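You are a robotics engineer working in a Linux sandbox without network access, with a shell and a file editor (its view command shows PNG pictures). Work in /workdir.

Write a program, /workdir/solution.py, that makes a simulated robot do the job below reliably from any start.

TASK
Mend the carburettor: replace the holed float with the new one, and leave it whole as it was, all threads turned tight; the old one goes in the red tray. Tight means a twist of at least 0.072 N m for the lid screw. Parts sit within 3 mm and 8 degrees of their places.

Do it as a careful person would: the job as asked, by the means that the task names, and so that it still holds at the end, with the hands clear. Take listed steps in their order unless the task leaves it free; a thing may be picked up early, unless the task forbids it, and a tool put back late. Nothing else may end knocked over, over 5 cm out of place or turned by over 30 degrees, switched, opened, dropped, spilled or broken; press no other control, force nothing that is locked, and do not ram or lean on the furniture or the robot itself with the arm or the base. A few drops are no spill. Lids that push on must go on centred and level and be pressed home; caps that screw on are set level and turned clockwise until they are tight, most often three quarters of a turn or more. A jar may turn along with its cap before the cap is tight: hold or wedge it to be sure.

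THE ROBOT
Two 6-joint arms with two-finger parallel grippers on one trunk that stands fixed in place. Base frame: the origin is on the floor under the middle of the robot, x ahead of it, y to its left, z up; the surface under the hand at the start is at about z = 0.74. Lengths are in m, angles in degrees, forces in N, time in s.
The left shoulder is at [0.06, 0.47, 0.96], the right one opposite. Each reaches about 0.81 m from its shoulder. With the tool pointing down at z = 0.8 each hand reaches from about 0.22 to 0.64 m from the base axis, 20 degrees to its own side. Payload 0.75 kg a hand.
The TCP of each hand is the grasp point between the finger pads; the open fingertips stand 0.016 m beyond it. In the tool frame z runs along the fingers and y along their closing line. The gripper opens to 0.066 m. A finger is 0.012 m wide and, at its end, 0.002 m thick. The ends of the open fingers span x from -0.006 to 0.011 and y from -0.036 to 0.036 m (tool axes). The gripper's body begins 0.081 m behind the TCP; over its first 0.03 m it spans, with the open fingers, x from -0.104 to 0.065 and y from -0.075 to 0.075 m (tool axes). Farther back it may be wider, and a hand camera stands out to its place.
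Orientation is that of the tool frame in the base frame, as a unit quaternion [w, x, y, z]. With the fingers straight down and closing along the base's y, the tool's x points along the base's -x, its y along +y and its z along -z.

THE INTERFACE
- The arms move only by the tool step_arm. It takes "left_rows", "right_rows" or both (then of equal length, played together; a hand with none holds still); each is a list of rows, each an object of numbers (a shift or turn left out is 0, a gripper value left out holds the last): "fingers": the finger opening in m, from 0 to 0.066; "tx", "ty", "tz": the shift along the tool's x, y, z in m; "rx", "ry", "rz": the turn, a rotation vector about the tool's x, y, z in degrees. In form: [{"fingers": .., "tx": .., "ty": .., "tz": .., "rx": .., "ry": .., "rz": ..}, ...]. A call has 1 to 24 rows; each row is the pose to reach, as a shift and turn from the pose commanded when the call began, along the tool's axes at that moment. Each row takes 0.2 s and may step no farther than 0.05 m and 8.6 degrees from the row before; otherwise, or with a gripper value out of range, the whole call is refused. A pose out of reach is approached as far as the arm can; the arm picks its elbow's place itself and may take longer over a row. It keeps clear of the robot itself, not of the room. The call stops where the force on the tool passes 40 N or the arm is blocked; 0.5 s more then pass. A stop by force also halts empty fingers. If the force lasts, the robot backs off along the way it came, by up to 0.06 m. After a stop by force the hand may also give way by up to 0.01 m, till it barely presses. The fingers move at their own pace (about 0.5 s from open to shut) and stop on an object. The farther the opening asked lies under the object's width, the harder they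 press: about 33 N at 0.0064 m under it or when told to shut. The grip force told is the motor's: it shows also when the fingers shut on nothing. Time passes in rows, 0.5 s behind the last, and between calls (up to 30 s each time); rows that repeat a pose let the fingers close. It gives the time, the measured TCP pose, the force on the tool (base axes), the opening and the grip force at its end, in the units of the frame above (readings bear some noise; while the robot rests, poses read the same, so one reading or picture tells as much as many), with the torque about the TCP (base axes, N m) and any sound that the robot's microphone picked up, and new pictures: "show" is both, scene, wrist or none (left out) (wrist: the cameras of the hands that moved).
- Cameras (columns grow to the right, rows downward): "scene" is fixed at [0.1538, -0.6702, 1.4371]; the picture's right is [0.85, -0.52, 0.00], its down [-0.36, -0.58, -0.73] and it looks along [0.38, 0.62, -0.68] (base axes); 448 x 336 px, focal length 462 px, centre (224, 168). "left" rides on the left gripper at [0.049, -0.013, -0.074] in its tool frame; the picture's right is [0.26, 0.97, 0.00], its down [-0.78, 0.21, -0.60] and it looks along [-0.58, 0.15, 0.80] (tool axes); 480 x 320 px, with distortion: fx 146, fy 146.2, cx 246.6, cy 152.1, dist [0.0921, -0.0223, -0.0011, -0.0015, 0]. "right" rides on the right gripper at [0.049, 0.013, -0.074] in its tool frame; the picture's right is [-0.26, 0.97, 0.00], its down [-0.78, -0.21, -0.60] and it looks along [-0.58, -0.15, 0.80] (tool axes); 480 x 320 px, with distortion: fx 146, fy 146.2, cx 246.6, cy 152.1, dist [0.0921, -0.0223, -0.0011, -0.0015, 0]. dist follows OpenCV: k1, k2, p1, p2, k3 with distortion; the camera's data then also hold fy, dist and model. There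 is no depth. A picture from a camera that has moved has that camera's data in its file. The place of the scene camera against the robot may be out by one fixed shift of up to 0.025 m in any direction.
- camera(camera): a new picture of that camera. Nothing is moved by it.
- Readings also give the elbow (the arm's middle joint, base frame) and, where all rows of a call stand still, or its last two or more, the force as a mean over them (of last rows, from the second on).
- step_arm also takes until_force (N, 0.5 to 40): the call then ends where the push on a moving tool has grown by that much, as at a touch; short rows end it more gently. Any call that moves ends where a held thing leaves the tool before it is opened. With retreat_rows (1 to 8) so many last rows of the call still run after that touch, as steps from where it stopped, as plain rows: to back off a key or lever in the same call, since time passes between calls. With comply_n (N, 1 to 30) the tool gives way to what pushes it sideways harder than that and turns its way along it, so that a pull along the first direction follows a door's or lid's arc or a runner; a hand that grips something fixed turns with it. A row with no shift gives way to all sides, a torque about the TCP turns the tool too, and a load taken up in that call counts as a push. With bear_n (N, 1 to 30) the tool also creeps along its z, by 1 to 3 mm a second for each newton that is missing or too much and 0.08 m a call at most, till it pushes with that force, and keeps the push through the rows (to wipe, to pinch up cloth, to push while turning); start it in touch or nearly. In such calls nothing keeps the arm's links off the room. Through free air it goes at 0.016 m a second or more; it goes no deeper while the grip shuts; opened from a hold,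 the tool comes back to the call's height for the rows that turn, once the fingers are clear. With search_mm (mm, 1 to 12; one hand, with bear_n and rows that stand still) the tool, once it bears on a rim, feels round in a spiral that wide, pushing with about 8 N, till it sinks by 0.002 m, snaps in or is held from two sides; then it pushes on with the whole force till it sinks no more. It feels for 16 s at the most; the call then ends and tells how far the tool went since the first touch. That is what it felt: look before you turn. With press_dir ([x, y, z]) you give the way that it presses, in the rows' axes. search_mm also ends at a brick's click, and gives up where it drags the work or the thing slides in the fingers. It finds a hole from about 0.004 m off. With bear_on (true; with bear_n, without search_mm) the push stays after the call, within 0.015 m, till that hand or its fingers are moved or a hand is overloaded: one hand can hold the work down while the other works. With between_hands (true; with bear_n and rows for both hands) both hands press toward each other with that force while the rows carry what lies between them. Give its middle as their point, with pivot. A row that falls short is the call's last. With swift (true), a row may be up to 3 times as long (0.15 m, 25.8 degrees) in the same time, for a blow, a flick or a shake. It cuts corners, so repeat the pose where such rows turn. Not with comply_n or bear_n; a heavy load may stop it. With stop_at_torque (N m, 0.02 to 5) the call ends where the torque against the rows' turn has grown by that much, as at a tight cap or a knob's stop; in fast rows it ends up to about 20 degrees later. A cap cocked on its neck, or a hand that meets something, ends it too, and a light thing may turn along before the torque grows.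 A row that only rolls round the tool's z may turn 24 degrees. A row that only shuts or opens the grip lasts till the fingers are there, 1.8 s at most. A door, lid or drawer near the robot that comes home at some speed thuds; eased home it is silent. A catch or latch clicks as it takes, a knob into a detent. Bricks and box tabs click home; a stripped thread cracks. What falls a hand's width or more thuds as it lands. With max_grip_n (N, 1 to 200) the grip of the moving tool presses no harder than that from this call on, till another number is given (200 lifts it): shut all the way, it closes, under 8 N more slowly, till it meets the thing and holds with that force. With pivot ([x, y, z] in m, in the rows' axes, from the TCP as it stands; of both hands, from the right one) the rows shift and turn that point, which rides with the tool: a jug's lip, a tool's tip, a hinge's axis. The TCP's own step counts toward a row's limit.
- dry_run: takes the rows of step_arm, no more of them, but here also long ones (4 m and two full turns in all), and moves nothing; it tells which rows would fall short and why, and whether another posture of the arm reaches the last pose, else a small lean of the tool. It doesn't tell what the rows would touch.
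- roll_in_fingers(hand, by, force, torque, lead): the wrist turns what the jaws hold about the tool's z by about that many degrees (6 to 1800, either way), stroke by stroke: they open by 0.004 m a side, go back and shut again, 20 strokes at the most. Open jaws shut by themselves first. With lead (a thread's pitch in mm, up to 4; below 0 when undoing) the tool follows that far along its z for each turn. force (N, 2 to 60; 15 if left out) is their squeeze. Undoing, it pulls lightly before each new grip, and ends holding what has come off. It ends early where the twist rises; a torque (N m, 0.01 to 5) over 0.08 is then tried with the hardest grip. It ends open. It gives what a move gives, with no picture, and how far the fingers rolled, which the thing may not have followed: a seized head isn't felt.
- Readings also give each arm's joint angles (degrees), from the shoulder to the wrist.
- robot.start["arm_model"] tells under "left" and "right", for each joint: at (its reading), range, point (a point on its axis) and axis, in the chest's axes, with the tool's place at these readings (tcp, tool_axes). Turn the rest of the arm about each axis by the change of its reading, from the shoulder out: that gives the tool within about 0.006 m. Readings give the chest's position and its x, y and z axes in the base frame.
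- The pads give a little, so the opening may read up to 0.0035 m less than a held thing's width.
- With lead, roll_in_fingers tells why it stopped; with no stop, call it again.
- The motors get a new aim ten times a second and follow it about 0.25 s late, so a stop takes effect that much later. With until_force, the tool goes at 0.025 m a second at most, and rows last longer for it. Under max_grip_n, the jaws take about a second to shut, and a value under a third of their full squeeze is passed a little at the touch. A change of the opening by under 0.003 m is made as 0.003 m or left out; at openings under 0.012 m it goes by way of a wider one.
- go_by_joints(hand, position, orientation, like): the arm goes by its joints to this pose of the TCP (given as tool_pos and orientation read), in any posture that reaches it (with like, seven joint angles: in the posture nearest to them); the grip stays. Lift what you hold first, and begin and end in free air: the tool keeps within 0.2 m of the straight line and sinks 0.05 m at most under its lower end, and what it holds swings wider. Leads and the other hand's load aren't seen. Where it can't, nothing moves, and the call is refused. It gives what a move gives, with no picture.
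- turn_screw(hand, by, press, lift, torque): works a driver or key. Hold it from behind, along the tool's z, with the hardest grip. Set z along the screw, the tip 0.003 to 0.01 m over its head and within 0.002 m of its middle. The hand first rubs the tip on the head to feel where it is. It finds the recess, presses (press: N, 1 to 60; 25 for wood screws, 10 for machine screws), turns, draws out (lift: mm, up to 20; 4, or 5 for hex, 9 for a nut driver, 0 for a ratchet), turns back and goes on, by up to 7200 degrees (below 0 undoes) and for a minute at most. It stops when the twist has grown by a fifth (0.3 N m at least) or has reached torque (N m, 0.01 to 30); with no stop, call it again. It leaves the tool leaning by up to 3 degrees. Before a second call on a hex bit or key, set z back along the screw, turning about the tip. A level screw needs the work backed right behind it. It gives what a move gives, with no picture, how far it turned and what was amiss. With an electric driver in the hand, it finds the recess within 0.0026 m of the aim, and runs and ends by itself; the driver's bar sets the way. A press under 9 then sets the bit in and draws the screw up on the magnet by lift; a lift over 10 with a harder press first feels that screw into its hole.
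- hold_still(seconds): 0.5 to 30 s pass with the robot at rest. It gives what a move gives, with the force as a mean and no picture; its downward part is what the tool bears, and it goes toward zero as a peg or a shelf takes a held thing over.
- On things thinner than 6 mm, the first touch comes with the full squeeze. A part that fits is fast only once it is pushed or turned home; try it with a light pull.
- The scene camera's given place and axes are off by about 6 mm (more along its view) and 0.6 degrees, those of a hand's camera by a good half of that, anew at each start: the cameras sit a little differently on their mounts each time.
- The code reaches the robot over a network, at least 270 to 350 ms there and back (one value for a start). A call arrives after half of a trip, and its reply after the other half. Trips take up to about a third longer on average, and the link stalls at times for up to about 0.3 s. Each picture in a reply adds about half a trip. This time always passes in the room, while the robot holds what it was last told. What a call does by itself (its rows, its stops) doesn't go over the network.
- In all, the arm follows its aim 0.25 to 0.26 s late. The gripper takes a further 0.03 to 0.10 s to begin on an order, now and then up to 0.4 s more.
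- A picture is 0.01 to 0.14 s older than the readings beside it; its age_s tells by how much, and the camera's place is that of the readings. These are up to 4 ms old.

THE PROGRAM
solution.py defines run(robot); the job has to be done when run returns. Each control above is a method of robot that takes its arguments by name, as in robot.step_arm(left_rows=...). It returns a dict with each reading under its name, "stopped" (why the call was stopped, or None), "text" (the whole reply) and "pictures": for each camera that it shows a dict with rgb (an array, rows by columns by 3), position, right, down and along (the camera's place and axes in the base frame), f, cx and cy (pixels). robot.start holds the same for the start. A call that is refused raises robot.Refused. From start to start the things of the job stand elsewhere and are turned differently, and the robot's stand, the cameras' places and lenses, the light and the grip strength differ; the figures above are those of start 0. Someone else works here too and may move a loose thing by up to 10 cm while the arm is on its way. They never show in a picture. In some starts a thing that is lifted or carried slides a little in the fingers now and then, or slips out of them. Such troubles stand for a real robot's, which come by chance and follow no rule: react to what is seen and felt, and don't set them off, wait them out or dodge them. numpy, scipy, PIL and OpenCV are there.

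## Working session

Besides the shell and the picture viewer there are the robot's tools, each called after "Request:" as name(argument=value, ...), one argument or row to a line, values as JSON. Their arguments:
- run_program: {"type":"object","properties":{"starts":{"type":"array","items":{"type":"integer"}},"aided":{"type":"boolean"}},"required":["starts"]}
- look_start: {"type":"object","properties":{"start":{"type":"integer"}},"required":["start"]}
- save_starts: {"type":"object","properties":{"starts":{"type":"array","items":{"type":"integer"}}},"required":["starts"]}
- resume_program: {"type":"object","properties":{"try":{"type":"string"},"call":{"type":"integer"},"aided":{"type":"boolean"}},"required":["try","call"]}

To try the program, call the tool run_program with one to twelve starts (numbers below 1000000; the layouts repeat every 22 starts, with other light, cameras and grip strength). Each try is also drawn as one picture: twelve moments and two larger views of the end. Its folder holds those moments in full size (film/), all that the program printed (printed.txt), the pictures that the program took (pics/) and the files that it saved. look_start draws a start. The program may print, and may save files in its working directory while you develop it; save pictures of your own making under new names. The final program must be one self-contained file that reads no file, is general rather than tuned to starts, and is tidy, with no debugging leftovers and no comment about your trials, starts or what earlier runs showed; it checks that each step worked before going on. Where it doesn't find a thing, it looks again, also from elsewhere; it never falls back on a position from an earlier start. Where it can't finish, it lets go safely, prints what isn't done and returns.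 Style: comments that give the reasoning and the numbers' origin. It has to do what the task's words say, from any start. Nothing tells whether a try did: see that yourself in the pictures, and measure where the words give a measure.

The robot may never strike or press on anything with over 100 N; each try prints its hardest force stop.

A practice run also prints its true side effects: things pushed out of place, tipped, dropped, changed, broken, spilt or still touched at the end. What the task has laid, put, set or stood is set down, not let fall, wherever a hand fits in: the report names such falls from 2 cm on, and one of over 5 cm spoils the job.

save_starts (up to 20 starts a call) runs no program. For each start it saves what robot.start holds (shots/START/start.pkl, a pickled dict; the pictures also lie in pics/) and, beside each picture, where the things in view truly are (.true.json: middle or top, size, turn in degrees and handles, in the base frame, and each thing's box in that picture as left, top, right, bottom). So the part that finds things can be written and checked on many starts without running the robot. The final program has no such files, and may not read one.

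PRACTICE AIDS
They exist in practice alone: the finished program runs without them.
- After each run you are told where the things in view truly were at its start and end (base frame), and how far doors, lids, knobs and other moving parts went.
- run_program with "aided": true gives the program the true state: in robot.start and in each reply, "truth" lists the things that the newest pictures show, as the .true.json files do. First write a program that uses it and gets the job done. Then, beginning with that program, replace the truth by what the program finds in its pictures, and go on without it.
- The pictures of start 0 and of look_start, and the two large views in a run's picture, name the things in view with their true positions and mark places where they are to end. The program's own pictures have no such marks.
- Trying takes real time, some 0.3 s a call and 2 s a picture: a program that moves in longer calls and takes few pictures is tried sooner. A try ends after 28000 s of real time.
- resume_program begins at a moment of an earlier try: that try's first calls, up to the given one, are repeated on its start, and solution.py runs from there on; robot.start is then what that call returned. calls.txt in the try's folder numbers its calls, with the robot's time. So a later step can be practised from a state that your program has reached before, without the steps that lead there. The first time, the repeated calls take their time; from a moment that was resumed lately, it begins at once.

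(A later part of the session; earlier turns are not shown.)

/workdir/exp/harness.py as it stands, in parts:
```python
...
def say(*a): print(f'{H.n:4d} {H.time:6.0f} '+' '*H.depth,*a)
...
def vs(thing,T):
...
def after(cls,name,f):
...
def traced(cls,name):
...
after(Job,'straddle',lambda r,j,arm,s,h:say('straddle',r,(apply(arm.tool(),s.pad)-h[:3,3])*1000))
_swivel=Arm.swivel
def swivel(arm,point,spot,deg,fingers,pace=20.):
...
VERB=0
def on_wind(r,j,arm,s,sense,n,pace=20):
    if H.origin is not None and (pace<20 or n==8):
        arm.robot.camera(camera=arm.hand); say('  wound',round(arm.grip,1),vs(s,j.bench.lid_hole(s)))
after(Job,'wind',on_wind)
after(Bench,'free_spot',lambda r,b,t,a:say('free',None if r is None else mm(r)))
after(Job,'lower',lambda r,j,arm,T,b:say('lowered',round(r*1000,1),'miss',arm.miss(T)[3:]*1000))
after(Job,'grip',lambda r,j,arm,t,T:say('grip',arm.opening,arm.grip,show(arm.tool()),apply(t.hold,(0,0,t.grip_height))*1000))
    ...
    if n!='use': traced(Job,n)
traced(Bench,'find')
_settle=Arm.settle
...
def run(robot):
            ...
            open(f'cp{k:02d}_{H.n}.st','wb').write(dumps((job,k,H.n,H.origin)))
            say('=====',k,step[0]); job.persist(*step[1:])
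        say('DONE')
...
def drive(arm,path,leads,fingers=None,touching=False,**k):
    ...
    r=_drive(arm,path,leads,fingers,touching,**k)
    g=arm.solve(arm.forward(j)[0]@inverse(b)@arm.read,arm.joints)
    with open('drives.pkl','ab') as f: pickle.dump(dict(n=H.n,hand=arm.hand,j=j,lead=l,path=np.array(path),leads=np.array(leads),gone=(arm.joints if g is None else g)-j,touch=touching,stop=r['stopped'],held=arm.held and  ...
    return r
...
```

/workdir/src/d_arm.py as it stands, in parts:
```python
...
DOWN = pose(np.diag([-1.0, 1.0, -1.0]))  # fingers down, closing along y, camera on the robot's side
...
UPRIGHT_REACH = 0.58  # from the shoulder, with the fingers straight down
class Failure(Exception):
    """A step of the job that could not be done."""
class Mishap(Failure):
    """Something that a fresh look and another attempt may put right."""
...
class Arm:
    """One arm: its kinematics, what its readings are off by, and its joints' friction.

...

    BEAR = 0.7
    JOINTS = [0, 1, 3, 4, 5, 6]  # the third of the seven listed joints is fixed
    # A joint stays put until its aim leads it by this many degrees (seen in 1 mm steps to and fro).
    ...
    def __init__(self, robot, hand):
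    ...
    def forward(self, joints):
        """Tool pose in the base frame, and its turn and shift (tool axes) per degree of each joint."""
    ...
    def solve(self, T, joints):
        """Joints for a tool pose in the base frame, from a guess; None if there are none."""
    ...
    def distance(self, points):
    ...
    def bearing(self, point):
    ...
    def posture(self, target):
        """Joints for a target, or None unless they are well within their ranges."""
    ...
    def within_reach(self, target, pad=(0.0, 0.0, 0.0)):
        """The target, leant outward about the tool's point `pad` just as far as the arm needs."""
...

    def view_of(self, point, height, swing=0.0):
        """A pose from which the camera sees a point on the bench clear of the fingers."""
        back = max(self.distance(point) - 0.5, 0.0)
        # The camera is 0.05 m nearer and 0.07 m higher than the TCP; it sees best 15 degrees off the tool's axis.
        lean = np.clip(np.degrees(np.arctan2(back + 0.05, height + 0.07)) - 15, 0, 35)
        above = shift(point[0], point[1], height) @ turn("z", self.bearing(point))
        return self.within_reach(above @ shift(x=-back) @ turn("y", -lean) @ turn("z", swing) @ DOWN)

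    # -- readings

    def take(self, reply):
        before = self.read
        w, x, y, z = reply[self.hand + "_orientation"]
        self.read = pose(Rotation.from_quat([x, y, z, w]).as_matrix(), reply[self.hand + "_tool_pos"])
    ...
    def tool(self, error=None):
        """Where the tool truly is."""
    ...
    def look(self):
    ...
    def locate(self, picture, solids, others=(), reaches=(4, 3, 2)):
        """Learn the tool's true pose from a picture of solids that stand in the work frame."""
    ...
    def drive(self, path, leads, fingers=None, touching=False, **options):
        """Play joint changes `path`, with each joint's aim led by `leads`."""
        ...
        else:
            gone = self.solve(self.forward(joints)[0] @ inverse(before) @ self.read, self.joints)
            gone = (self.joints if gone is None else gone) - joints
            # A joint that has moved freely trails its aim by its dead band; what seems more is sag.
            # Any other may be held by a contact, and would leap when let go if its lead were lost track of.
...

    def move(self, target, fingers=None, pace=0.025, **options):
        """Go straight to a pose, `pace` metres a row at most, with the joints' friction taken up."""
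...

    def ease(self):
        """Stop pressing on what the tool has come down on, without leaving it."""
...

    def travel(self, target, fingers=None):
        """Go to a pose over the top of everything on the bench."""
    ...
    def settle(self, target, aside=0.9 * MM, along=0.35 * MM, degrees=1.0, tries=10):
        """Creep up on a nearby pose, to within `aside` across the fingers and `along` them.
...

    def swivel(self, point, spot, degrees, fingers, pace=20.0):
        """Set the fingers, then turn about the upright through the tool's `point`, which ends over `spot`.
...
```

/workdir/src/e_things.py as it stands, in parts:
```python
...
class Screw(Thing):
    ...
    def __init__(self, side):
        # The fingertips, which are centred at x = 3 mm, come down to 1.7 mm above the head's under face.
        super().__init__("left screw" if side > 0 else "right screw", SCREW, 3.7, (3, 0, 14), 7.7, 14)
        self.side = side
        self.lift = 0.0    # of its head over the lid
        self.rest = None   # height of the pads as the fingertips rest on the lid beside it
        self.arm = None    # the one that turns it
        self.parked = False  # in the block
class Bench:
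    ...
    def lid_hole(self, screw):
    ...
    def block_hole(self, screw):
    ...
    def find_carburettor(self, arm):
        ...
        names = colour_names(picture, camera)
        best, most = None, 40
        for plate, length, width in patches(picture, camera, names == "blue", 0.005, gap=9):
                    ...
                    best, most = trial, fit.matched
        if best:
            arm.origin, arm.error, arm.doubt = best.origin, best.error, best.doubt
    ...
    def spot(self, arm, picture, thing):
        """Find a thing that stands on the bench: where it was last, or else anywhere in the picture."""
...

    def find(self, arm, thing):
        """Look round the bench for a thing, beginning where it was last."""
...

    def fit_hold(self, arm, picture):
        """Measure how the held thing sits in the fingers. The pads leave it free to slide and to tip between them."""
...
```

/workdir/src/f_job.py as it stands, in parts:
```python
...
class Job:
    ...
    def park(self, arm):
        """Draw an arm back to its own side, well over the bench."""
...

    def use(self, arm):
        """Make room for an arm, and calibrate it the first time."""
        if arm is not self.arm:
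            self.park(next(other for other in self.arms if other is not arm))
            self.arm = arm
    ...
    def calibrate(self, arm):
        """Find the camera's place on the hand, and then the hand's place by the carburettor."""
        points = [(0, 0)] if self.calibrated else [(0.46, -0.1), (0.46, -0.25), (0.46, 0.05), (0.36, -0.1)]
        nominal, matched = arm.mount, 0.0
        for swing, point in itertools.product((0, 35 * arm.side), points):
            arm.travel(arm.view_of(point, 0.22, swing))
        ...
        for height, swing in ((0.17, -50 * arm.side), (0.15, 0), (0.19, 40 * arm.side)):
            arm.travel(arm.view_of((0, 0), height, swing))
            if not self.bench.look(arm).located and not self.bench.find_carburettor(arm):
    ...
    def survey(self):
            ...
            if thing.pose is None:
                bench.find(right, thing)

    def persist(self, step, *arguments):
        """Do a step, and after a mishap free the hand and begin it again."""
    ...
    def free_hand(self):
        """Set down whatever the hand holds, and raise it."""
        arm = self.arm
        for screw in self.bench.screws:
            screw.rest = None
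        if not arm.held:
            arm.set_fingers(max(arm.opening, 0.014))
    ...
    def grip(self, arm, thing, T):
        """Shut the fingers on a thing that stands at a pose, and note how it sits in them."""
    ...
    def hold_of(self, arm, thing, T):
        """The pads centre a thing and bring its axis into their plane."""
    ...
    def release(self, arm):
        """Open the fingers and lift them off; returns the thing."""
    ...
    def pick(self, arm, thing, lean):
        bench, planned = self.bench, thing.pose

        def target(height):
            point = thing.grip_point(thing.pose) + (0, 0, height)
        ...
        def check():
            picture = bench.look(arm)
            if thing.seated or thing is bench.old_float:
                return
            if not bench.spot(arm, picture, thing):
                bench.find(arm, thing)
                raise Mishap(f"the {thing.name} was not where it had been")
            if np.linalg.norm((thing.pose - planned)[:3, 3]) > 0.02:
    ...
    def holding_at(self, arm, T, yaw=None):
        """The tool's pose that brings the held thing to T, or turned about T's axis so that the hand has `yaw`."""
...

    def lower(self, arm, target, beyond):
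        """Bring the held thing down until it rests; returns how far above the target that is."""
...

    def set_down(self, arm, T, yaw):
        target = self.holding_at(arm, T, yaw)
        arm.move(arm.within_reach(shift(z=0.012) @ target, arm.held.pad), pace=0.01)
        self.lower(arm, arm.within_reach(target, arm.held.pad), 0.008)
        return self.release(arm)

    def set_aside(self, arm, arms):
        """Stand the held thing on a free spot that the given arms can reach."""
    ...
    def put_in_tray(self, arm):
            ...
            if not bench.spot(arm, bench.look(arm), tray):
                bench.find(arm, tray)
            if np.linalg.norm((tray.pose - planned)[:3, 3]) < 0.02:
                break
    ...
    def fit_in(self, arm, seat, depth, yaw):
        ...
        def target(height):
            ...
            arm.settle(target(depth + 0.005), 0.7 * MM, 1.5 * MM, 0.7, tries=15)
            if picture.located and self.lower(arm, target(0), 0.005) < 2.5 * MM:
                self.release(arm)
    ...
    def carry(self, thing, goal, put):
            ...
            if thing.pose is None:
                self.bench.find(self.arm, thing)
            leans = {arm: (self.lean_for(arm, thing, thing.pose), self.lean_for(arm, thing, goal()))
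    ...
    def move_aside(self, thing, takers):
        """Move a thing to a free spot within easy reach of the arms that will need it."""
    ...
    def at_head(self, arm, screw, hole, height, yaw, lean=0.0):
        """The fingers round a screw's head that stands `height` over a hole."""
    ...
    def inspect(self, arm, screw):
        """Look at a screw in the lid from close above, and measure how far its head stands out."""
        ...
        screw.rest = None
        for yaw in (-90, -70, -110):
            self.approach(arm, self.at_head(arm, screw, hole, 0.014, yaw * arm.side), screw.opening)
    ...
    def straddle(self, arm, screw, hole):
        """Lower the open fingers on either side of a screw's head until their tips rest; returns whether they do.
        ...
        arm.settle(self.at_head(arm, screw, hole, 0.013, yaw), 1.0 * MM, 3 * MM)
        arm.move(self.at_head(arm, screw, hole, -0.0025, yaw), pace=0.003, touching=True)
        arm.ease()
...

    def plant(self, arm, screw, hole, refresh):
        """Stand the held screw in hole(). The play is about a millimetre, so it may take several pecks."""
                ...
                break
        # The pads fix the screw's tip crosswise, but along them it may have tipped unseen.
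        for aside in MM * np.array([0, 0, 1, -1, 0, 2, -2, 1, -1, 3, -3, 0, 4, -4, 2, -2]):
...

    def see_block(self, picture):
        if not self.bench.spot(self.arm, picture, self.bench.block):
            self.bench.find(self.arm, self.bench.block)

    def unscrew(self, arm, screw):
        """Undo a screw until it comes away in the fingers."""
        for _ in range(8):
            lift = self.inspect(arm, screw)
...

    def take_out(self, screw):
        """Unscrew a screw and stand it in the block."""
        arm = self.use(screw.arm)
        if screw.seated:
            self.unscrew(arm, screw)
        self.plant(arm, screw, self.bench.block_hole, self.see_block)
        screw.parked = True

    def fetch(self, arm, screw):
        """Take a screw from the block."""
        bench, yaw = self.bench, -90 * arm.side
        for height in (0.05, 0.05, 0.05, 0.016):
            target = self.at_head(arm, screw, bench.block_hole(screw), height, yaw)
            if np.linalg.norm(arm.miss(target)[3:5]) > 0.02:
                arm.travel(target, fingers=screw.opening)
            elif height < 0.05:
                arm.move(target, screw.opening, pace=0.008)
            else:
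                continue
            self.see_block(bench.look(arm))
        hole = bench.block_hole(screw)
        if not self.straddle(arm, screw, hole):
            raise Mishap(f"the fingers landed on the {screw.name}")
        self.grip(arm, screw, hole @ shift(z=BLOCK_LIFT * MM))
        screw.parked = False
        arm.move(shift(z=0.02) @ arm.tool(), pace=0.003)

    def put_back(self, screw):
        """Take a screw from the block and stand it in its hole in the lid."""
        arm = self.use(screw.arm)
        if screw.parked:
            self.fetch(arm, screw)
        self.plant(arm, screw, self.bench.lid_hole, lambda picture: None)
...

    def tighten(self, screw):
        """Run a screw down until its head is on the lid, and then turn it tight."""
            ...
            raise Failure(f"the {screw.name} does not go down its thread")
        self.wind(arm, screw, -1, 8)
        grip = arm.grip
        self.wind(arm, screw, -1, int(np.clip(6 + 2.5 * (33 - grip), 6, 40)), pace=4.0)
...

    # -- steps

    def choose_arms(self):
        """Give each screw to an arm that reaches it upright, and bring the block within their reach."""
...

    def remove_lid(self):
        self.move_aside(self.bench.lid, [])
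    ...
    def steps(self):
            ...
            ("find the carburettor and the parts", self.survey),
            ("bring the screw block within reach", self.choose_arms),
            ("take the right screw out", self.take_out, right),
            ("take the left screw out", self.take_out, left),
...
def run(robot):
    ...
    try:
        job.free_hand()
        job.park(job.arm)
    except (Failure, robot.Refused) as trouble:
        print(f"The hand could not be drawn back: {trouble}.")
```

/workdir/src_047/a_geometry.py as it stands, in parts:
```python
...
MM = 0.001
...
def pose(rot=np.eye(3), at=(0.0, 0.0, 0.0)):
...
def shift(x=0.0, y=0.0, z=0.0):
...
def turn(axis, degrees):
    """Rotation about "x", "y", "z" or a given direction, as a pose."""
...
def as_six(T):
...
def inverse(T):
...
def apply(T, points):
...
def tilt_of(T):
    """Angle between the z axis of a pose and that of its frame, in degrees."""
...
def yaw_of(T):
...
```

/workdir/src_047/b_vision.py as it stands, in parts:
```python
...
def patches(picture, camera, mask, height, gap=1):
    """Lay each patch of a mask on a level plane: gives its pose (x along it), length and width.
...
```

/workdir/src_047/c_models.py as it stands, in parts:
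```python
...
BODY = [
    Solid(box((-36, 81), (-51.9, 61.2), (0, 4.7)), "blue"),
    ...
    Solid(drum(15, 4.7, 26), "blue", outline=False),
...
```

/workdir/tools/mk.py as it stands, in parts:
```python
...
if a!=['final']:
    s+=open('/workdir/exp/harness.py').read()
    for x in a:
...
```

```bash
cd /workdir; ls runs/049_start1 | head -5; head -c 5000 runs/051_start1/printed.txt; echo; grep -c straddle runs/048_start*/printed.txt; grep '=====' runs/048_start44/printed.txt runs/048_start18/printed.txt
```

```text
calls.txt
drives.pkl
film
film.png
p0004.png
   0      0  > park left
   1      4  > calibrate right
   8     12   mount [-1.1 -0.   0.8] 0.68
   9     12   carb True right [485.2 -95.9 739.8] [ 0.7 -0.  -0.  -3.6 -0.1 -2.8]
  11     16   look r [-50.8 -44.7 166.3] yaw 92 lean 10.2 113/116 True corr [-0.9  0.4 -1.1] 0.4
  14     21   look r [-49.4 -42.4 149.1] yaw 41 lean 12.8 115/119 True corr [-0.1  0.6 -0.2] 0.1
  17     26   look r [-47.5 -41.8 191.1] yaw 2 lean 9.2 114/117 True corr [ 0.1 -0.   0.1] 0.3
pitch aim [0.  0.  0.  0.  0.1 0. ] j [ 0.   0.  -0.7 -0.1  0.5  0. ] tau [0.27 1.93 3.02 0.11 2.82 0.03]
pitch aim [0.  0.  0.  0.  0.2 0. ] j [ 0.   0.  -0.8 -0.1  0.3  0. ] tau [-0.81 -0.75 -0.78 -0.2  -0.54  0.04]
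pitch aim [0.  0.  0.  0.  0.3 0. ] j [ 0.   0.1  0.3 -0.1 -0.3  0.1] tau [-0.68 -1.45 -2.51 -0.1  -2.4   0.03]
pitch aim [0.  0.  0.  0.  0.4 0. ] j [ 0.   0.1  0.6 -0.1  0.1  0. ] tau [-0.32  1.64  1.92 -0.13  1.44  0.05]
pitch aim [0.  0.  0.  0.  0.5 0. ] j [ 0.   0.1  0.6 -0.1  0.1  0. ] tau [-0.32  2.18  2.28 -0.1   1.56  0.04]
pitch aim [0.  0.  0.  0.  0.6 0. ] j [ 0.   0.1  1.  -0.1 -0.3  0.1] tau [-0.76 -1.   -2.77 -0.15 -3.02  0.06]
pitch aim [0.  0.  0.  0.  0.7 0. ] j [ 0.   0.1  1.  -0.1 -0.3  0.1] tau [-0.5  -1.61 -3.01 -0.05 -2.94  0.03]
pitch aim [0.  0.  0.  0.  0.8 0. ] j [ 0.   0.1  0.5 -0.1  0.5  0. ] tau [-0.28  1.94  2.21 -0.12  1.64  0.04]
pitch aim [0.  0.  0.  0.  0.9 0. ] j [ 0.   0.1  1.  -0.1 -0.1  0.1] tau [-0.37 -0.94 -2.92 -0.06 -3.28 -0.04]
pitch aim [0. 0. 0. 0. 1. 0.] j [0.  0.  0.  0.1 1.2 0. ] tau [-0.1   1.86  2.4  -0.15  1.96  0.07]
pitch aim [0.  0.  0.  0.  1.1 0. ] j [0.  0.  0.  0.1 1.2 0. ] tau [-0.18  2.48  2.63 -0.16  1.83  0.1 ]
pitch aim [0.  0.  0.  0.  1.2 0. ] j [0.  0.  0.  0.1 1.2 0. ] tau [ 0.23  2.35  2.68 -0.02  2.    0.07]
roll aim [0.   0.   0.   0.   1.2  0.15] j [0.  0.1 0.  0.  1.  0. ] tau [-0.13 -0.46 -0.64  0.02 -0.52 -0.01]
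roll aim [0.  0.  0.  0.  1.2 0.3] j [ 0.   0.1 -0.1  0.   1.   0. ] tau [-0.2  -0.58 -1.26  0.03 -1.3  -0.04]
roll aim [0.   0.   0.   0.   1.2  0.45] j [ 0.   0.1 -0.1  0.   1.   0. ] tau [-0.2  -0.83 -1.35  0.01 -1.24  0.  ]
roll aim [0.  0.  0.  0.  1.2 0.6] j [ 0.   0.1 -0.1  0.   1.   0. ] tau [-0.29 -0.67 -1.28 -0.05 -1.26 -0.07]
roll aim [0.   0.   0.   0.   1.2  0.75] j [0.  0.1 0.7 0.  0.4 0.4] tau [-0.31 -0.92 -2.51 -0.01 -2.74 -0.08]
roll aim [0.  0.  0.  0.  1.2 0.9] j [0.  0.1 0.7 0.  0.4 0.4] tau [-0.25 -1.18 -2.69 -0.05 -2.83 -0.1 ]
roll aim [0.   0.   0.   0.   1.2  1.05] j [0.  0.1 0.8 0.  0.4 0.8] tau [-0.27 -1.53 -2.93 -0.   -2.91 -0.08]
roll aim [0.  0.  0.  0.  1.2 1.2] j [0.  0.1 0.8 0.  0.4 0.8] tau [-0.37 -0.96 -2.71 -0.03 -2.97 -0.1 ]
sh aim [ 0.   -0.15  0.    0.    1.2   1.2 ] j [0.  0.1 0.9 0.  0.8 0.9] tau [-0.54  1.57  1.33 -0.2   0.69 -0.11]
sh aim [ 0.  -0.3  0.   0.   1.2  1.2] j [0.  0.  0.3 0.  1.2 0.9] tau [-0.48  1.65  1.75 -0.18  1.22 -0.07]
sh aim [ 0.   -0.45  0.    0.    1.2   1.2 ] j [0.  0.  0.8 0.  0.5 1. ] tau [-0.79 -1.28 -3.11 -0.21 -3.31 -0.03]
sh aim [ 0.  -0.6  0.   0.   1.2  1.2] j [ 0.  -0.1  0.4  0.   1.1  1. ] tau [-0.08  2.57  1.98 -0.1   0.89 -0.09]
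sh aim [ 0.   -0.75  0.    0.    1.2   1.2 ] j [ 0.  -0.1  0.3  0.   1.1  1. ] tau [-0.29 -0.31 -1.66 -0.06 -2.02 -0.  ]
sh aim [ 0.  -0.9  0.   0.   1.2  1.2] j [ 0.  -0.3  0.4  0.   0.6  1. ] tau [-0.32 -1.34 -2.94 -0.09 -3.06 -0.05]
sh aim [ 0.   -1.05  0.    0.    1.2   1.2 ] j [ 0.  -0.4  0.4  0.   1.1  1. ] tau [-0.4   2.16  1.57 -0.27  0.62 -0.08]
sh aim [ 0.  -1.2  0.   0.   1.2  1.2] j [ 0.  -0.3  0.2  0.   1.   1. ] tau [ 0.2  -0.08 -1.43  0.09 -1.91 -0.01]
sh aim [ 0.   -1.35  0.    0.    1.2   1.2 ] j [ 0.  -0.3  0.2  0.   1.1  1. ] tau [-0.65  0.63 -0.18 -0.25 -0.69 -0.07]
sh aim [ 0.  -1.5  0.   0.   1.2  1.2] j [ 0.  -0.4 -0.5  0.   1.4  1. ] tau [-0.21 -0.16 -1.6  -0.1  -2.08 -0.08]
big aim [ 0.   0.3  2.   0.  -0.8  1.2] j [ 0.  -0.4  2.2  0.  -1.4  1. ] tau [-0.34 -1.88 -1.68 -0.14 -0.94 -0.03]
 kick aim [ 0.   0.3  2.   0.  -0.8  1.2] j [ 0.  -0.1  1.7  0.  -0.6  1.2] tau [0.23 0.18 1.56 0.03 1.94 0.07]
 kick aim [ 0.   0.3  2.   0.  -0.8  1.2] j [ 0.  -0.2  1.9  0.  -0.8  1.4] tau [-0.41 -5.09 -4.23  0.03 -2.14  0.13]
big aim [ 0.  -1.5  0.   0.   1.2  1.2] j [ 0.  -0.7 -0.8  0.   1.9  1.3] tau [-0.39  1.97  2.11 -0.16  1.52  0.03]
 kick aim [ 0.  -1.5  0.   0.   1.2  1.2] j [ 0.  -1.   0.   0.   1.3  1.4] tau [0.32 1.28 1.71 0.14 1.42 0.07]
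 kick aim [ 0.  -1.5  0.   0.   1.2  1.2] j [ 0.  -1.1  0.4  0.   1.   1.5] tau [-0.1   0.73  0.16  0.02 -0.26  0.12]
big aim [ 0.   0.3  2.   0.  -0.8  1.2] j [ 0.  -0.5  2.5  0.1 -1.6  1. ] tau [-0.16 -4.98 -4.22  0.03 -2.2   0.08]
 kick aim [ 0.   0.3  2.   0.  -0.8  1.2] j [ 0.  -0.2  1.9 -0.1 -1.   1.4] tau [-0.61 -3.73 -2.35 -0.21 -0.63  0.1 ]
 kick aim [ 0.   0.3  2.   0.  -0.8  1.2] j [ 0.  -0.2  1.8  0.  -0.9  1.6] tau [ 0.11 -4.29 -3.05  0.14 -1.17  0.1 ]
big aim [ 0.  -1.5  0.   0.   1.2  1.2] j [ 0.  -0.3 -0.7  0.   1.4  1.3] tau [-0.06  0.67 -0.36 -0.01 -1.02  0.04]
 kick aim [ 0
runs/048_start1/printed.txt:13
runs/048_start18/printed.txt:48
runs/048_start2/printed.txt:0
runs/048_start44/printed.txt:76
runs/048_start44/printed.txt:   0      0  ===== 0 find the carburettor and the parts
runs/048_start44/printed.txt:  25     42  ===== 1 bring the screw block within reach
runs/048_start44/printed.txt:  25     42  ===== 2 take the right screw out
runs/048_start44/printed.txt: 102    221  ===== 3 take the left screw out
runs/048_start44/printed.txt: 265    558  ===== 4 lift the lid off
runs/048_start44/printed.txt: 283    594  ===== 5 put the holed float in the red tray
runs/048_start44/printed.txt: 306    636  ===== 6 put the new float in the chamber
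runs/048_start44/printed.txt: 340    696  ===== 7 put the lid back on
runs/048_start44/printed.txt: 464    891  ===== 8 put the left screw back
runs/048_start44/printed.txt: 501    949  ===== 9 put the right screw back
runs/048_start44/printed.txt: 525    991  ===== 10 tighten the right screw
runs/048_start44/printed.txt:1073   2277  ===== 11 tighten the left screw
runs/048_start44/printed.txt:1275   2765  ===== 12 put the screw block back
runs/048_start18/printed.txt:   0      0  ===== 0 find the carburettor and the parts
runs/048_start18/printed.txt:  23     39  ===== 1 bring the screw block within reach
runs/048_start18/printed.txt:  23     39  ===== 2 take the right screw out
runs/048_start18/printed.txt: 126    273  ===== 3 take the left screw out
runs/048_start18/printed.txt: 389    743  ===== 4 lift the lid off
runs/048_start18/printed.txt: 411    784  ===== 5 put the holed float in the red tray
runs/048_start18/printed.txt: 434    827  ===== 6 put the new float in the chamber
runs/048_start18/printed.txt: 580   1081  ===== 7 put the lid back on
runs/048_start18/printed.txt: 611   1132  ===== 8 put the left screw back
runs/048_start18/printed.txt: 636   1177  ===== 9 put the right screw back
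runs/048_start18/printed.txt: 670   1234  ===== 10 tighten the right screw
runs/048_start18/printed.txt: 808   1540  ===== 11 tighten the left screw
runs/048_start18/printed.txt: 998   1928  ===== 12 put the screw block back
```

```bash
cd /workdir; cp -r src src_051; cat > /tmp/e1.py <<'EOF'
from ed import *
A='src/d_arm.py'; J='src/f_job.py'; T='src/e_things.py'
sub(A,"    BEAR = 0.7\n","")
between(A,"    def view_of(","    # -- readings",'''    def view_of(self, point, height, swing=0.0):
        """The steepest pose, with the TCP at a height, from which the camera sees a point on the bench."""
        for lean in range(0, 49, 3):
            rot = (turn("z", self.bearing(point)) @ turn("y", -lean) @ turn("z", swing) @ DOWN)[:3, :3]
            # The picture is clear from 12 degrees behind the tool's axis to the fingertips, 30 degrees ahead of it.
            ray, camera = rot @ (-np.tan(np.radians(10)), 0, 1), rot @ self.mount[:3, 3]
            view = pose(rot, np.r_[point[:2], 0] + ray * (height + camera[2]) / ray[2] - camera)
            joints = self.posture(view)
            if joints is not None and joints[2] > 35:
                return view
        return self.within_reach(view)

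''')
between(A,'''            gone = self.solve(self.forward(joints)[0]''',"            # A joint that has moved freely",'''            gone = self.joints - joints + self.rounding(self.forward(joints)[0] @ inverse(before) @ self.read)
''')
sub(A,"    def move(self, target,",'''    def rounding(self, T):
        """What a pose says the joints' readings, which come in tenths of a degree, have lost."""
        here, slopes = self.forward(self.joints)
        weight = 1 / np.array([np.radians(0.05)] * 3 + [0.05 * MM] * 3)
        slopes, miss = slopes * weight[:, None], as_six(inverse(here) @ T) * weight
        return np.clip(np.linalg.solve(slopes.T @ slopes + np.eye(6) / 0.04 ** 2, slopes.T @ miss), -0.1, 0.1)

    def move(self, target,''')
between(A,"    def ease(self):","    def travel(","")
s=open(A).read(); s=s[:s.index("    def swivel(")]+'''    def swivel(self, rest, point, degrees, fingers, pace=20.0):
        """Set the fingers, then turn about the upright through the tool's `point`, and end with the tips pressed down.

        `rest` is the pose at which they touch. The wrist alone steers, leaning by
        a degree or so, since the other joints cannot be moved by so little.
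        """
        first, here = self.joints + self.error[:6], self.tool()
        base = here @ inverse(self.forward(first)[0])
        home = self.solve(inverse(base) @ rest, first)
        if home is None:
            raise Mishap(f"the {self.hand} hand cannot reach that far")

        def state(change):
            T = base @ self.forward(first + change)[0]
            return np.r_[apply(T, point)[:2] / MM, yaw_of(T @ inverse(here))]

        start, end = state(np.zeros(6)), np.r_[apply(rest, point)[:2] / MM, degrees]
        path = [np.zeros(6)]
        for goal in np.linspace(start, end, max(int(np.ceil(abs(degrees) / pace)), 2) + 1)[1:]:
            change = path[-1].copy()
            for _ in range(3):
                now = state(change)
                slopes = np.array([(state(change + 0.01 * e) - now) / 0.01 for e in np.eye(6)[3:]]).T
                change[3:] += np.linalg.solve(slopes, goal - now)
            path.append(change)
        # Shoulder and elbow press with some 3 N. Open tips would drag the hand about, so they are eased meanwhile.
        down = self.forward(first)[1][5] * (0, 1, 1, 0, 0, 0)
        homing, friction = (home - first) * (1, 1, 1, 0, 0, 0), self.DEAD_BAND * np.sign(down)
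        pressed = homing + friction + 0.6 * down / abs(down[1])
        turning = homing - 0.3 * friction if fingers else pressed
        wrist = [self.DEAD_BAND * np.clip(step / 0.05, -1, 1) for step in np.diff(path, axis=0)]
        # The first row does not move, so it lasts until the fingers are there.
        leads = [self.lead] + [turning + lead for lead in wrist] + [pressed + wrist[-1]] * (2 if fingers else 1)
        path += path[-1:] * (len(leads) - len(path))
        return self.drive(path, leads, fingers, touching=True, swift=pace > 8)
'''
open(A,'w').write(s)

sub(T,'''        super().__init__("left screw" if side > 0 else "right screw", SCREW, 3.7, (3, 0, 14), 7.7, 14)''','''        super().__init__("left screw" if side > 0 else "right screw", SCREW, 3.7, (3, 0, 14), 7.7, 14, SHANK)''')
sub(T,"        self.rest = None   # height of the pads as the fingertips rest on the lid beside it\n","        self.owed = None   # slow strokes that it still needs to be tight\n")
between(T,"        best, most = None, 40","        if best:",'''        best, most, origins = None, 40, [arm.origin]
        for plate, length, width in patches(picture, camera, names == "blue", 0.005, gap=9):
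            if 0.07 < length < 0.2 and width > 0.04:
                origins.append(arm.origin + (plate[:3, 3] - BODY[0].points.mean(0)) * (1, 1, 0))
        for origin in origins:
            trial = copy.copy(arm)
            trial.origin = origin
            fit = self.locate(trial, picture, (12, 8, 5, 3, 2))
            if fit.used and fit.matched > most:
                best, most = trial, fit.matched
''')
between(T,"    def find(self, arm, thing):","    def fit_hold(",'''    def search(self, arm, thing):
        """Look round the bench for a thing, beginning where it was last; returns whether it was found."""
        last = [] if thing.pose is None else [thing.pose[:2, 3]]
        for point in last + list(self.VIEWS):
            arm.travel(arm.view_of(point, 0.2), fingers=None if arm.held else 0.02)
            if self.spot(arm, self.look(arm), thing):
                return True
        thing.pose = None
        return False

''')
sub(J,"points = [(0, 0)] if self.calibrated","points = [(0.02, 0)] if self.calibrated")
sub(J,"itertools.product((0, 35 * arm.side), points)","itertools.product((0, 35, -35), points)")
sub(J,"arm.travel(arm.view_of((0, 0), height, swing))","arm.travel(arm.view_of((0.02, 0), height, swing))")
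sub(J,'''                bench.find(right, thing)

''','''                self.find(thing)

    def find(self, thing):
        """Search for a thing with the arm at work, and then, if its hand is free, with the other."""
        if self.bench.search(self.arm, thing):
            return
        if self.arm.held or not self.bench.search(self.use(self.other_arm()), thing):
            raise Failure(f"the {thing.name} is nowhere to be seen")

''')
sub(J,'''    def use(self, arm):''','''    def other_arm(self):
        return next(arm for arm in self.arms if arm is not self.arm)

    def use(self, arm):''')
sub(J,"self.park(next(other for other in self.arms if other is not arm))","self.park(self.arm or self.arms[1])")
sub(J,'''        for screw in self.bench.screws:
            screw.rest = None
''','')
sub(J,"                bench.find(arm, thing)\n","                self.find(thing)\n")
sub(J,"                bench.find(arm, tray)\n","                self.find(tray)\n")
s=open(J).read().replace("self.bench.find(self.arm, thing)","self.find(thing)"); open(J,'w').write(s)
between(J,"    def lower(self","    def set_down(",'''    def lower(self, arm, target):
        """Bring the tool down to a pose, or until it rests; returns how far above the pose that is.

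        Friction swamps the force readings, but the arm is soft: each millimetre too deep presses with 0.5 N.
        """
        for beyond in (0.003, 0.006, 0.009):
            arm.move(shift(z=-beyond) @ target, pace=0.003, touching=True)
            height = arm.tool()[2, 3] - target[2, 3]
            if height < 1.5 * MM:
                break
        return height

''')
sub(J,"self.lower(arm, arm.within_reach(target, arm.held.pad), 0.008)","self.lower(arm, arm.within_reach(shift(z=-0.002) @ target, arm.held.pad))")
between(J,"            if picture.located and self.lower(arm, target(0), 0.005)","                self.release(arm)",'''            # A deep part is tried at the mouth first, so that a miss presses no harder.
            stages = [depth - 0.006, 0] if depth > 0.01 else [0]
            if picture.located and all(self.lower(arm, target(height)) < 2.5 * MM + depth / 20 for height in stages):
''')
sub(J,"        screw.rest = None\n        for yaw in (-90","        for yaw in (-90")
between(J,"        arm.move(self.at_head(arm, screw, hole, -0.0025, yaw)","    def plant(",'''        return self.lower(arm, self.at_head(arm, screw, hole, 0, yaw)) < 1.5 * MM

    def swivel(self, arm, screw, degrees, fingers, pace=20.0):
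        """Turn the hand about a screw in the lid; returns whether it ends round the head with its tips on the lid."""
        rest = self.at_head(arm, screw, self.bench.lid_hole(screw), -MM, -90 * arm.side)
        arm.swivel(rest, screw.pad, degrees, fingers, pace)
        off = apply(arm.tool(), screw.pad) - apply(rest, screw.pad)
        # A tip that has come down on the head stands at least 2.8 mm higher.
        return np.linalg.norm(off[:2]) < 2.5 * MM and off[2] < 1.6 * MM + screw.lift / 2 and tilt_of(arm.tool() @ DOWN) < 3

    def regrip(self, arm, screw, sense):
        """Bring the open fingers round a screw's head, ready for a stroke."""
        hole, yaw = self.bench.lid_hole(screw), -90 * arm.side - sense * self.STROKE / 2
        for attempt in range(9):
            if attempt % 3 == 2:
                self.inspect(arm, screw)
            if apply(arm.tool(), screw.pad)[2] > hole[2, 3] + 0.011:
                self.straddle(arm, screw, hole)
            if self.swivel(arm, screw, yaw - yaw_of(arm.tool() @ DOWN), screw.opening):
                return
        raise Mishap(f"the fingers will not settle round the {screw.name}")

    def stroke(self, arm, screw, sense, degrees=STROKE, pace=20.0):
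        """Turn a screw by a stroke of the wrist: anticlockwise for sense 1, clockwise for -1."""
        for attempt in range(6):
            if attempt % 2:
                self.inspect(arm, screw)
            self.regrip(arm, screw, sense)
            self.swivel(arm, screw, sense * degrees, 0, pace)
            if abs(arm.opening - screw.width) < 1.2 * MM:
                screw.lift = float(np.clip(screw.lift + sense * self.RISE, 0, Screw.TRAVEL))
                return
        raise Mishap(f"the fingers keep missing the {screw.name}")

    def wind(self, arm, screw, sense, strokes, pace=20.0):
        for _ in range(strokes):
            self.stroke(arm, screw, sense, pace=pace)

    def draw_out(self, arm, screw):
        """Pull lightly on a screw while turning it; returns whether it came."""
        self.stroke(arm, screw, 1, self.STROKE - 25)
        low, point = arm.tool(), apply(arm.tool(), screw.pad)
        screw.hold = self.hold_of(arm, screw, self.bench.lid_hole(screw) @ shift(z=Screw.TRAVEL))
        # The arm is so soft that a thread which still holds just keeps it down.
        arm.move(shift(*point) @ shift(z=0.009) @ turn("z", 20) @ shift(*-point) @ low, pace=0.003, touching=True)
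        if arm.opening > screw.width / 2 and arm.tool()[2, 3] - low[2, 3] > 0.004:
            screw.seated, arm.held = False, screw
            arm.move(arm.within_reach(shift(z=0.012) @ arm.tool(), screw.pad), pace=0.004)
            return True
        self.lower(arm, low)
        return False

''')
between(J,"    def see_block(","    def unscrew(",'''    def see_block(self, picture):
        arm = self.arm
        if not self.bench.spot(arm, picture, self.bench.block):
            self.find(self.bench.block)
            self.use(arm)

''')
between(J,"        self.wind(arm, screw, -1, 8)\n","    # -- steps",'''        if screw.owed is None:
            self.wind(arm, screw, -1, 8)
            screw.owed = int(np.clip(6 + 2.5 * (33 - arm.grip), 6, 40))
        while screw.owed:
            self.stroke(arm, screw, -1, pace=4.0)
            screw.owed -= 1
        self.inspect(arm, screw)

''')
sub(J,'''        job.free_hand()
        job.park(job.arm)''','''        job.free_hand()
        if job.arm.held:
            job.set_aside(job.arm, [job.arm])
        job.park(job.arm)''')
H='exp/harness.py'
between(H,"_swivel=Arm.swivel","VERB=0",'''def on_sw(r,j,arm,s,deg,f,pace=20.):
    off=(apply(arm.tool(),s.pad)-j.bench.lid_hole(s)[:3,3])*1000; t=tilt_of(arm.tool()@DOWN)
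    H.sw.append(np.r_[f>0,np.linalg.norm(off[:2]),off[2],t,r])
    if VERB or not r and f: say('sw',r,round(deg),off,round(t,1),arm.opening)
H.sw=[]
after(Job,'swivel',on_sw)
def sw_stats():
    a=np.array(H.sw); H.sw=[]
    for o in (1,0):
        b=a[a[:,0]==o] if len(a) else []
        if len(b): say('   sw','open' if o else 'shut',len(b),'ok',int(b[:,4].sum()),'xy',np.percentile(b[:,1],[50,90]),'z',np.percentile(b[:,2],[0,50,90,100]),'tilt',np.percentile(b[:,3],[50,100]))
''')
between(H,"def on_wind(","after(Job,'wind'",'''def on_wind(r,j,arm,s,sense,n,pace=20):
    if H.origin is not None and (pace<20 or n==8):
        arm.robot.camera(camera=arm.hand); say('  wound',round(arm.grip,1),vs(s,j.bench.lid_hole(s)))
''')
sub(H,"lambda r,j,arm,T,b:say('lowered'","lambda r,j,arm,T:say('lowered'")
sub(H,"traced(Bench,'find')","traced(Bench,'search')")
sub(H,"job.persist(*step[1:])","job.persist(*step[1:]); sw_stats()")
sub(H,"    g=arm.solve(arm.forward(j)[0]@inverse(b)@arm.read,arm.joints)\n","    g=arm.joints\n")
EOF
cat tools/ed.py; PYTHONPATH=tools python /tmp/e1.py && python tools/mk.py && grep -n "rest\b" src/f_job.py
```

```text
def sub(f,a,b):
    f='/workdir/'+f; s=open(f).read(); assert s.count(a)==1,(f,a,s.count(a)); open(f,'w').write(s.replace(a,b))
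def between(f,a,b,new):
    f='/workdir/'+f; s=open(f).read(); assert s.count(a)==1,(f,a,s.count(a)); i=s.index(a); j=s.index(b,i) if b else len(s); open(f,'w').write(s[:i]+new+s[j:])
328:        """Lower the open fingers on either side of a screw's head until their tips rest; returns whether they do.
338:        rest = self.at_head(arm, screw, self.bench.lid_hole(screw), -MM, -90 * arm.side)
339:        arm.swivel(rest, screw.pad, degrees, fingers, pace)
340:        off = apply(arm.tool(), screw.pad) - apply(rest, screw.pad)
```

```bash
cd /workdir; grep -h "spot False" runs/04[78]_*/printed.txt | awk '{print $4,$5,$6}' | sort | uniq -c; cat > /tmp/e2.py <<'EOF'
from ed import *
A='src/d_arm.py'; J='src/f_job.py'; T='src/e_things.py'
between(J,"    def see_block(","    def unscrew(",'''    def block_in_reach(self):
        block = self.bench.block
        return max(screw.arm.distance(block.pose[:3, 3]) for screw in self.bench.screws) < UPRIGHT_REACH + 0.015

    def bring_block(self):
        """The screws go into the block upright, so it must stand near enough for that."""
        block = self.bench.block
        if block.pose is None:
            self.find(block)
        if not self.block_in_reach():
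            self.block_home = block.pose if self.block_home is None else self.block_home
            self.move_aside(block, [screw.arm for screw in self.bench.screws])

''')
sub(J,'''    def persist(self''','''    def confirm(self, picture, thing):
        """Make sure that a thing on the bench is still where the hand is making for."""
        planned = thing.pose
        if not self.bench.spot(self.arm, picture, thing):
            self.find(thing)
            raise Mishap(f"the {thing.name} was not where it had been")
        if np.linalg.norm((thing.pose - planned)[:3, 3]) > 0.025:
            raise Mishap(f"the {thing.name} has been moved")

    def persist(self''')
sub(J,"        bench, planned = self.bench, thing.pose\n\n","")
between(J,"            picture = bench.look(arm)\n            if thing.seated or thing","        self.use(arm)\n        arm.travel(arm.within_reach(target(0.075)",'''            picture = self.bench.look(arm)
            if not thing.seated and thing is not self.bench.old_float:
                self.confirm(picture, thing)

''')
between(J,"    def plant(self","        # The pads fix the screw's tip",'''    def plant(self, arm, screw, hole, loose=None):
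        """Stand the held screw in hole(screw), of a `loose` thing if given. With 1 mm of play it may take some pecks."""
        def target(height, aside=0.0):
            T = shift(*hole(screw)[:3, 3]) @ shift(y=aside, z=height + SHANK * MM)
            return arm.within_reach(self.holding_at(arm, T, -90 * arm.side), apply(screw.hold, (0, 0, -SHANK * MM)))

        def depth():
            return (hole(screw)[:3, 3] - apply(arm.tool() @ screw.hold, (0, 0, -SHANK * MM)))[2]

        def check():
            picture = self.bench.look(arm)
            if loose:
                self.confirm(picture, loose)
            return picture

        arm.travel(target(0.045))
        check()
''')
sub(J,'''            picture = bench.look(arm)
            refresh(picture)
            bench.fit_hold(arm, picture)
            arm.settle(target(0.003''','''            self.bench.fit_hold(arm, check())
            arm.settle(target(0.003''')
between(J,"    def take_out(self","    def tighten(",'''    def take_out(self, screw):
        """Unscrew a screw and stand it in the block."""
        if screw.arm.held and not self.block_in_reach():
            self.put_back(screw)  # the block has been moved away, and the hand is needed to fetch it
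        if screw.seated:
            self.bring_block()
            self.unscrew(self.use(screw.arm), screw)
        self.plant(screw.arm, screw, self.bench.block_hole, self.bench.block)
        screw.parked = True

    def fetch(self, arm, screw):
        """Take a screw from the block."""
        bench = self.bench
        for height, go in ((0.05, arm.travel), (0.016, arm.move)):
            go(self.at_head(arm, screw, bench.block_hole(screw), height, -90 * arm.side), screw.opening)
            self.confirm(bench.look(arm), bench.block)
        hole = bench.block_hole(screw)
        if not self.straddle(arm, screw, hole):
            raise Mishap(f"the fingers landed on the {screw.name}")
        self.grip(arm, screw, hole @ shift(z=BLOCK_LIFT * MM))
        screw.parked = False
        arm.move(shift(z=0.02) @ arm.tool(), pace=0.003)

    def put_back(self, screw):
        """Take a screw from the block and stand it in its hole in the lid."""
        if screw.parked:
            self.bring_block()
            self.fetch(self.use(screw.arm), screw)
        self.plant(screw.arm, screw, self.bench.lid_hole)
        screw.seated, screw.lift = True, Screw.TRAVEL

''')
between(J,"    def choose_arms(","    def remove_lid(","")
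sub(J,'''            ("bring the screw block within reach", self.choose_arms),\n''','')
sub(J,'''                self.find(thing)

    def find(self''','''                self.find(thing)
        # Each screw goes to the arm that reaches it upright, or else to the right one.
        for screw in bench.screws:
            screw.arm = min(self.arms, key=lambda arm: max(arm.distance(bench.lid_hole(screw)[:3, 3]), 0.6))

    def find(self''')
EOF
PYTHONPATH=tools python /tmp/e2.py && python tools/mk.py && sed -n 175,215p src/f_job.py; cat tools/t7.py | head -40
```

```text
     21 False new float
      1 False red tray
      2 False screw block

        self.use(arm)
        arm.travel(arm.within_reach(target(0.075), thing.pad), fingers=thing.opening)
        check()
        arm.move(target(0.028), pace=0.01)
        check()
        arm.settle(target(0.022), 1.2 * MM, 2.5 * MM)
        arm.move(target(0), pace=0.004)
        arm.settle(target(0), 1.5 * MM, 1.2 * MM, tries=4)
        lifted = target(0.045)
        self.grip(arm, thing, thing.pose)
        arm.move(lifted, pace=0.005)

    def holding_at(self, arm, T, yaw=None):
        """The tool's pose that brings the held thing to T, or turned about T's axis so that the hand has `yaw`."""
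        tool = T @ inverse(arm.held.hold)
        if yaw is not None:
            tool = T @ turn("z", yaw - yaw_of(tool @ DOWN)) @ inverse(arm.held.hold)
        return tool

    def lower(self, arm, target):
        """Bring the tool down to a pose, or until it rests; returns how far above the pose that is.

        Friction swamps the force readings, but the arm is soft: each millimetre too deep presses with 0.5 N.
        """
        for beyond in (0.003, 0.006, 0.009):
            arm.move(shift(z=-beyond) @ target, pace=0.003, touching=True)
            height = arm.tool()[2, 3] - target[2, 3]
            if height < 1.5 * MM:
                break
        return height

    def set_down(self, arm, T, yaw):
        target = self.holding_at(arm, T, yaw)
        arm.move(arm.within_reach(shift(z=0.012) @ target, arm.held.pad), pace=0.01)
        self.lower(arm, arm.within_reach(shift(z=-0.002) @ target, arm.held.pad))
        return self.release(arm)

    def set_aside(self, arm, arms):
        """Stand the held thing on a free spot that the given arms can reach."""
        bench, thing, spot = self.bench, arm.held, None
exec(open('tools/core.py').read())
import json
class R: pass
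def lean(arm,p,pad):
    b=np.array(p[:2])-arm.pivots[0,:2]; yaw=np.degrees(np.arctan2(b[1],b[0]))
    for l in range(0,60,2):
        if arm.posture(shift(*p)@turn('z',yaw)@turn('y',-l)@DOWN@shift(*-np.array(pad))) is not None: return l
    return 99
for s in range(20):
    st=load(f'shots/{s}/start.pkl'); r=R(); r.start=st
    A={h:Arm(r,h) for h in('right','left')}
    T={}
    for c in('scene','left','right'):
        j=json.load(open(f'shots/{s}/pics/000_{c}.true.json'))
        for t in (j if isinstance(j,list) else j.get('things',j)):
            if 'centre' in t or 'middle' in t: T[t['name']]=t
    T.setdefault('screw block',dict(centre=[.57,0,0],yaw=0)); g=lambda n:np.array(T[n].get('centre',T[n].get('middle')))[:2]
    c=g('float chamber lid'); out=f'{s:2d} {c}'
    for n,p,z,pad in [('scrR',c+(0,-.031),.09,(.003,0,.014)),('scrL',c+(0,.031),.09,(.003,0,.014)),('carb',c,.115,(.002,0,.009)),('float',g('new float'),.06,(.002,0,.009)),('tray',g('red tray'),.07,(.002,0,.009)),('block',g('screw block'),.035,(.003,0,.014))]:
        out+=f' {n} '+'/'.join(f'{lean(a,np.r_[p,z],pad):2d}' for a in A.values())
    print(out,'| block',((g('screw block')-c)*1000).round(),T['screw block']['yaw'],'leaf',((g('carburettor leaflet')-c)*1000-(96,0)).round() if 'carburettor leaflet' in T else None)
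```

```bash
cd /workdir; grep -B1 "spot False screw block" runs/04[78]_*/printed.txt | cut -c1-200; python tools/t7.py | cut -c1-140
```

```text
runs/048_start1/printed.txt-  19     30  spot False new float
runs/048_start1/printed.txt:  19     30  spot False screw block
--
runs/048_start2/printed.txt-  27     44  spot False new float
runs/048_start2/printed.txt:  27     44  spot False screw block
 0 [ 0.433 -0.14 ] scrR  0/44 scrL  0/26 carb  0/36 float  0/10 tray 10/ 8 block  0/99 | block [  61. -117.] -110.0 leaf [123. -16.]
 1 [ 0.483 -0.09 ] scrR  0/38 scrL  0/24 carb  0/32 float 99/ 2 tray 16/ 0 block  0/99 | block [   0. -161.] -81.0 leaf [173. -30.]
 2 [0.483 0.06 ] scrR 16/ 6 scrL 30/ 0 carb 24/ 0 float 99/ 0 tray 20/ 0 block 30/30 | block [ 87. -60.] 0 leaf None
 3 [ 0.433 -0.04 ] scrR  0/18 scrL  0/ 4 carb  0/12 float 44/ 0 tray 12/ 0 block  0/99 | block [  22. -152.] -90.0 leaf [155. -65.]
 4 [ 0.483 -0.19 ] scrR  0/99 scrL  0/52 carb  0/99 float  0/26 tray  0/ 0 block  0/99 | block [  64. -168.] -103.0 leaf [141. -59.]
 5 [ 0.533 -0.19 ] scrR  0/99 scrL  0/99 carb  0/99 float 12/38 tray  0/ 6 block  0/99 | block [  39. -137.] -108.0 leaf None
 6 [ 0.483 -0.19 ] scrR  0/99 scrL  0/52 carb  0/99 float 22/14 tray  0/ 8 block  0/99 | block [   5. -162.] -100.0 leaf [137.  -1.]
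 7 [ 0.483 -0.09 ] scrR  0/38 scrL  0/24 carb  0/32 float 99/28 tray  4/ 0 block  0/99 | block [  43. -106.] -84.0 leaf None
 8 [ 0.483 -0.09 ] scrR  0/38 scrL  0/24 carb  0/32 float 22/ 4 tray  0/ 0 block  0/99 | block [   9. -200.] -101.0 leaf None
 9 [ 0.533 -0.19 ] scrR  0/99 scrL  0/99 carb  0/99 float 24/36 tray  4/16 block  0/99 | block [  74. -134.] -87.0 leaf None
10 [ 0.483 -0.09 ] scrR  0/38 scrL  0/24 carb  0/32 float 42/ 8 tray  0/ 0 block  0/99 | block [  89. -165.] -97.0 leaf None
11 [ 0.433 -0.09 ] scrR  0/30 scrL  0/14 carb  0/22 float  0/ 0 tray 14/ 0 block  0/99 | block [  20. -160.] -63.0 leaf None
12 [ 0.433 -0.09 ] scrR  0/30 scrL  0/14 carb  0/22 float 30/12 tray  8/ 0 block  0/99 | block [  88. -142.] -67.0 leaf [165.   3.]
13 [ 0.483 -0.14 ] scrR  0/58 scrL  0/36 carb  0/44 float  0/20 tray 16/ 4 block  0/99 | block [  21. -168.] -92.0 leaf [127.   8.]
14 [ 0.433 -0.09 ] scrR  0/30 scrL  0/14 carb  0/22 float 28/ 0 tray  0/ 0 block  0/99 | block [  12. -190.] -72.0 leaf [115. -41.]
15 [ 0.483 -0.19 ] scrR  0/99 scrL  0/52 carb  0/99 float 22/18 tray  0/ 8 block  0/99 | block [  53. -134.] -96.0 leaf [114.  -9.]
16 [ 0.483 -0.14 ] scrR  0/58 scrL  0/36 carb  0/44 float 28/20 tray  0/ 0 block  0/99 | block [  22. -115.] -81.0 leaf [155. -14.]
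17 [ 0.483 -0.14 ] scrR  0/58 scrL  0/36 carb  0/44 float 22/18 tray  0/ 4 block  0/99 | block [   4. -114.] -111.0 leaf None
18 [ 0.433 -0.09 ] scrR  0/30 scrL  0/14 carb  0/22 float 22/ 0 tray  0/ 0 block  0/99 | block [129. -87.] -90.0 leaf None
19 [0.433 0.01 ] scrR  0/ 6 scrL 10/ 0 carb  4/ 0 float 99/ 0 tray 28/ 0 block  0/99 | block [  59. -163.] -118.0 leaf None
```

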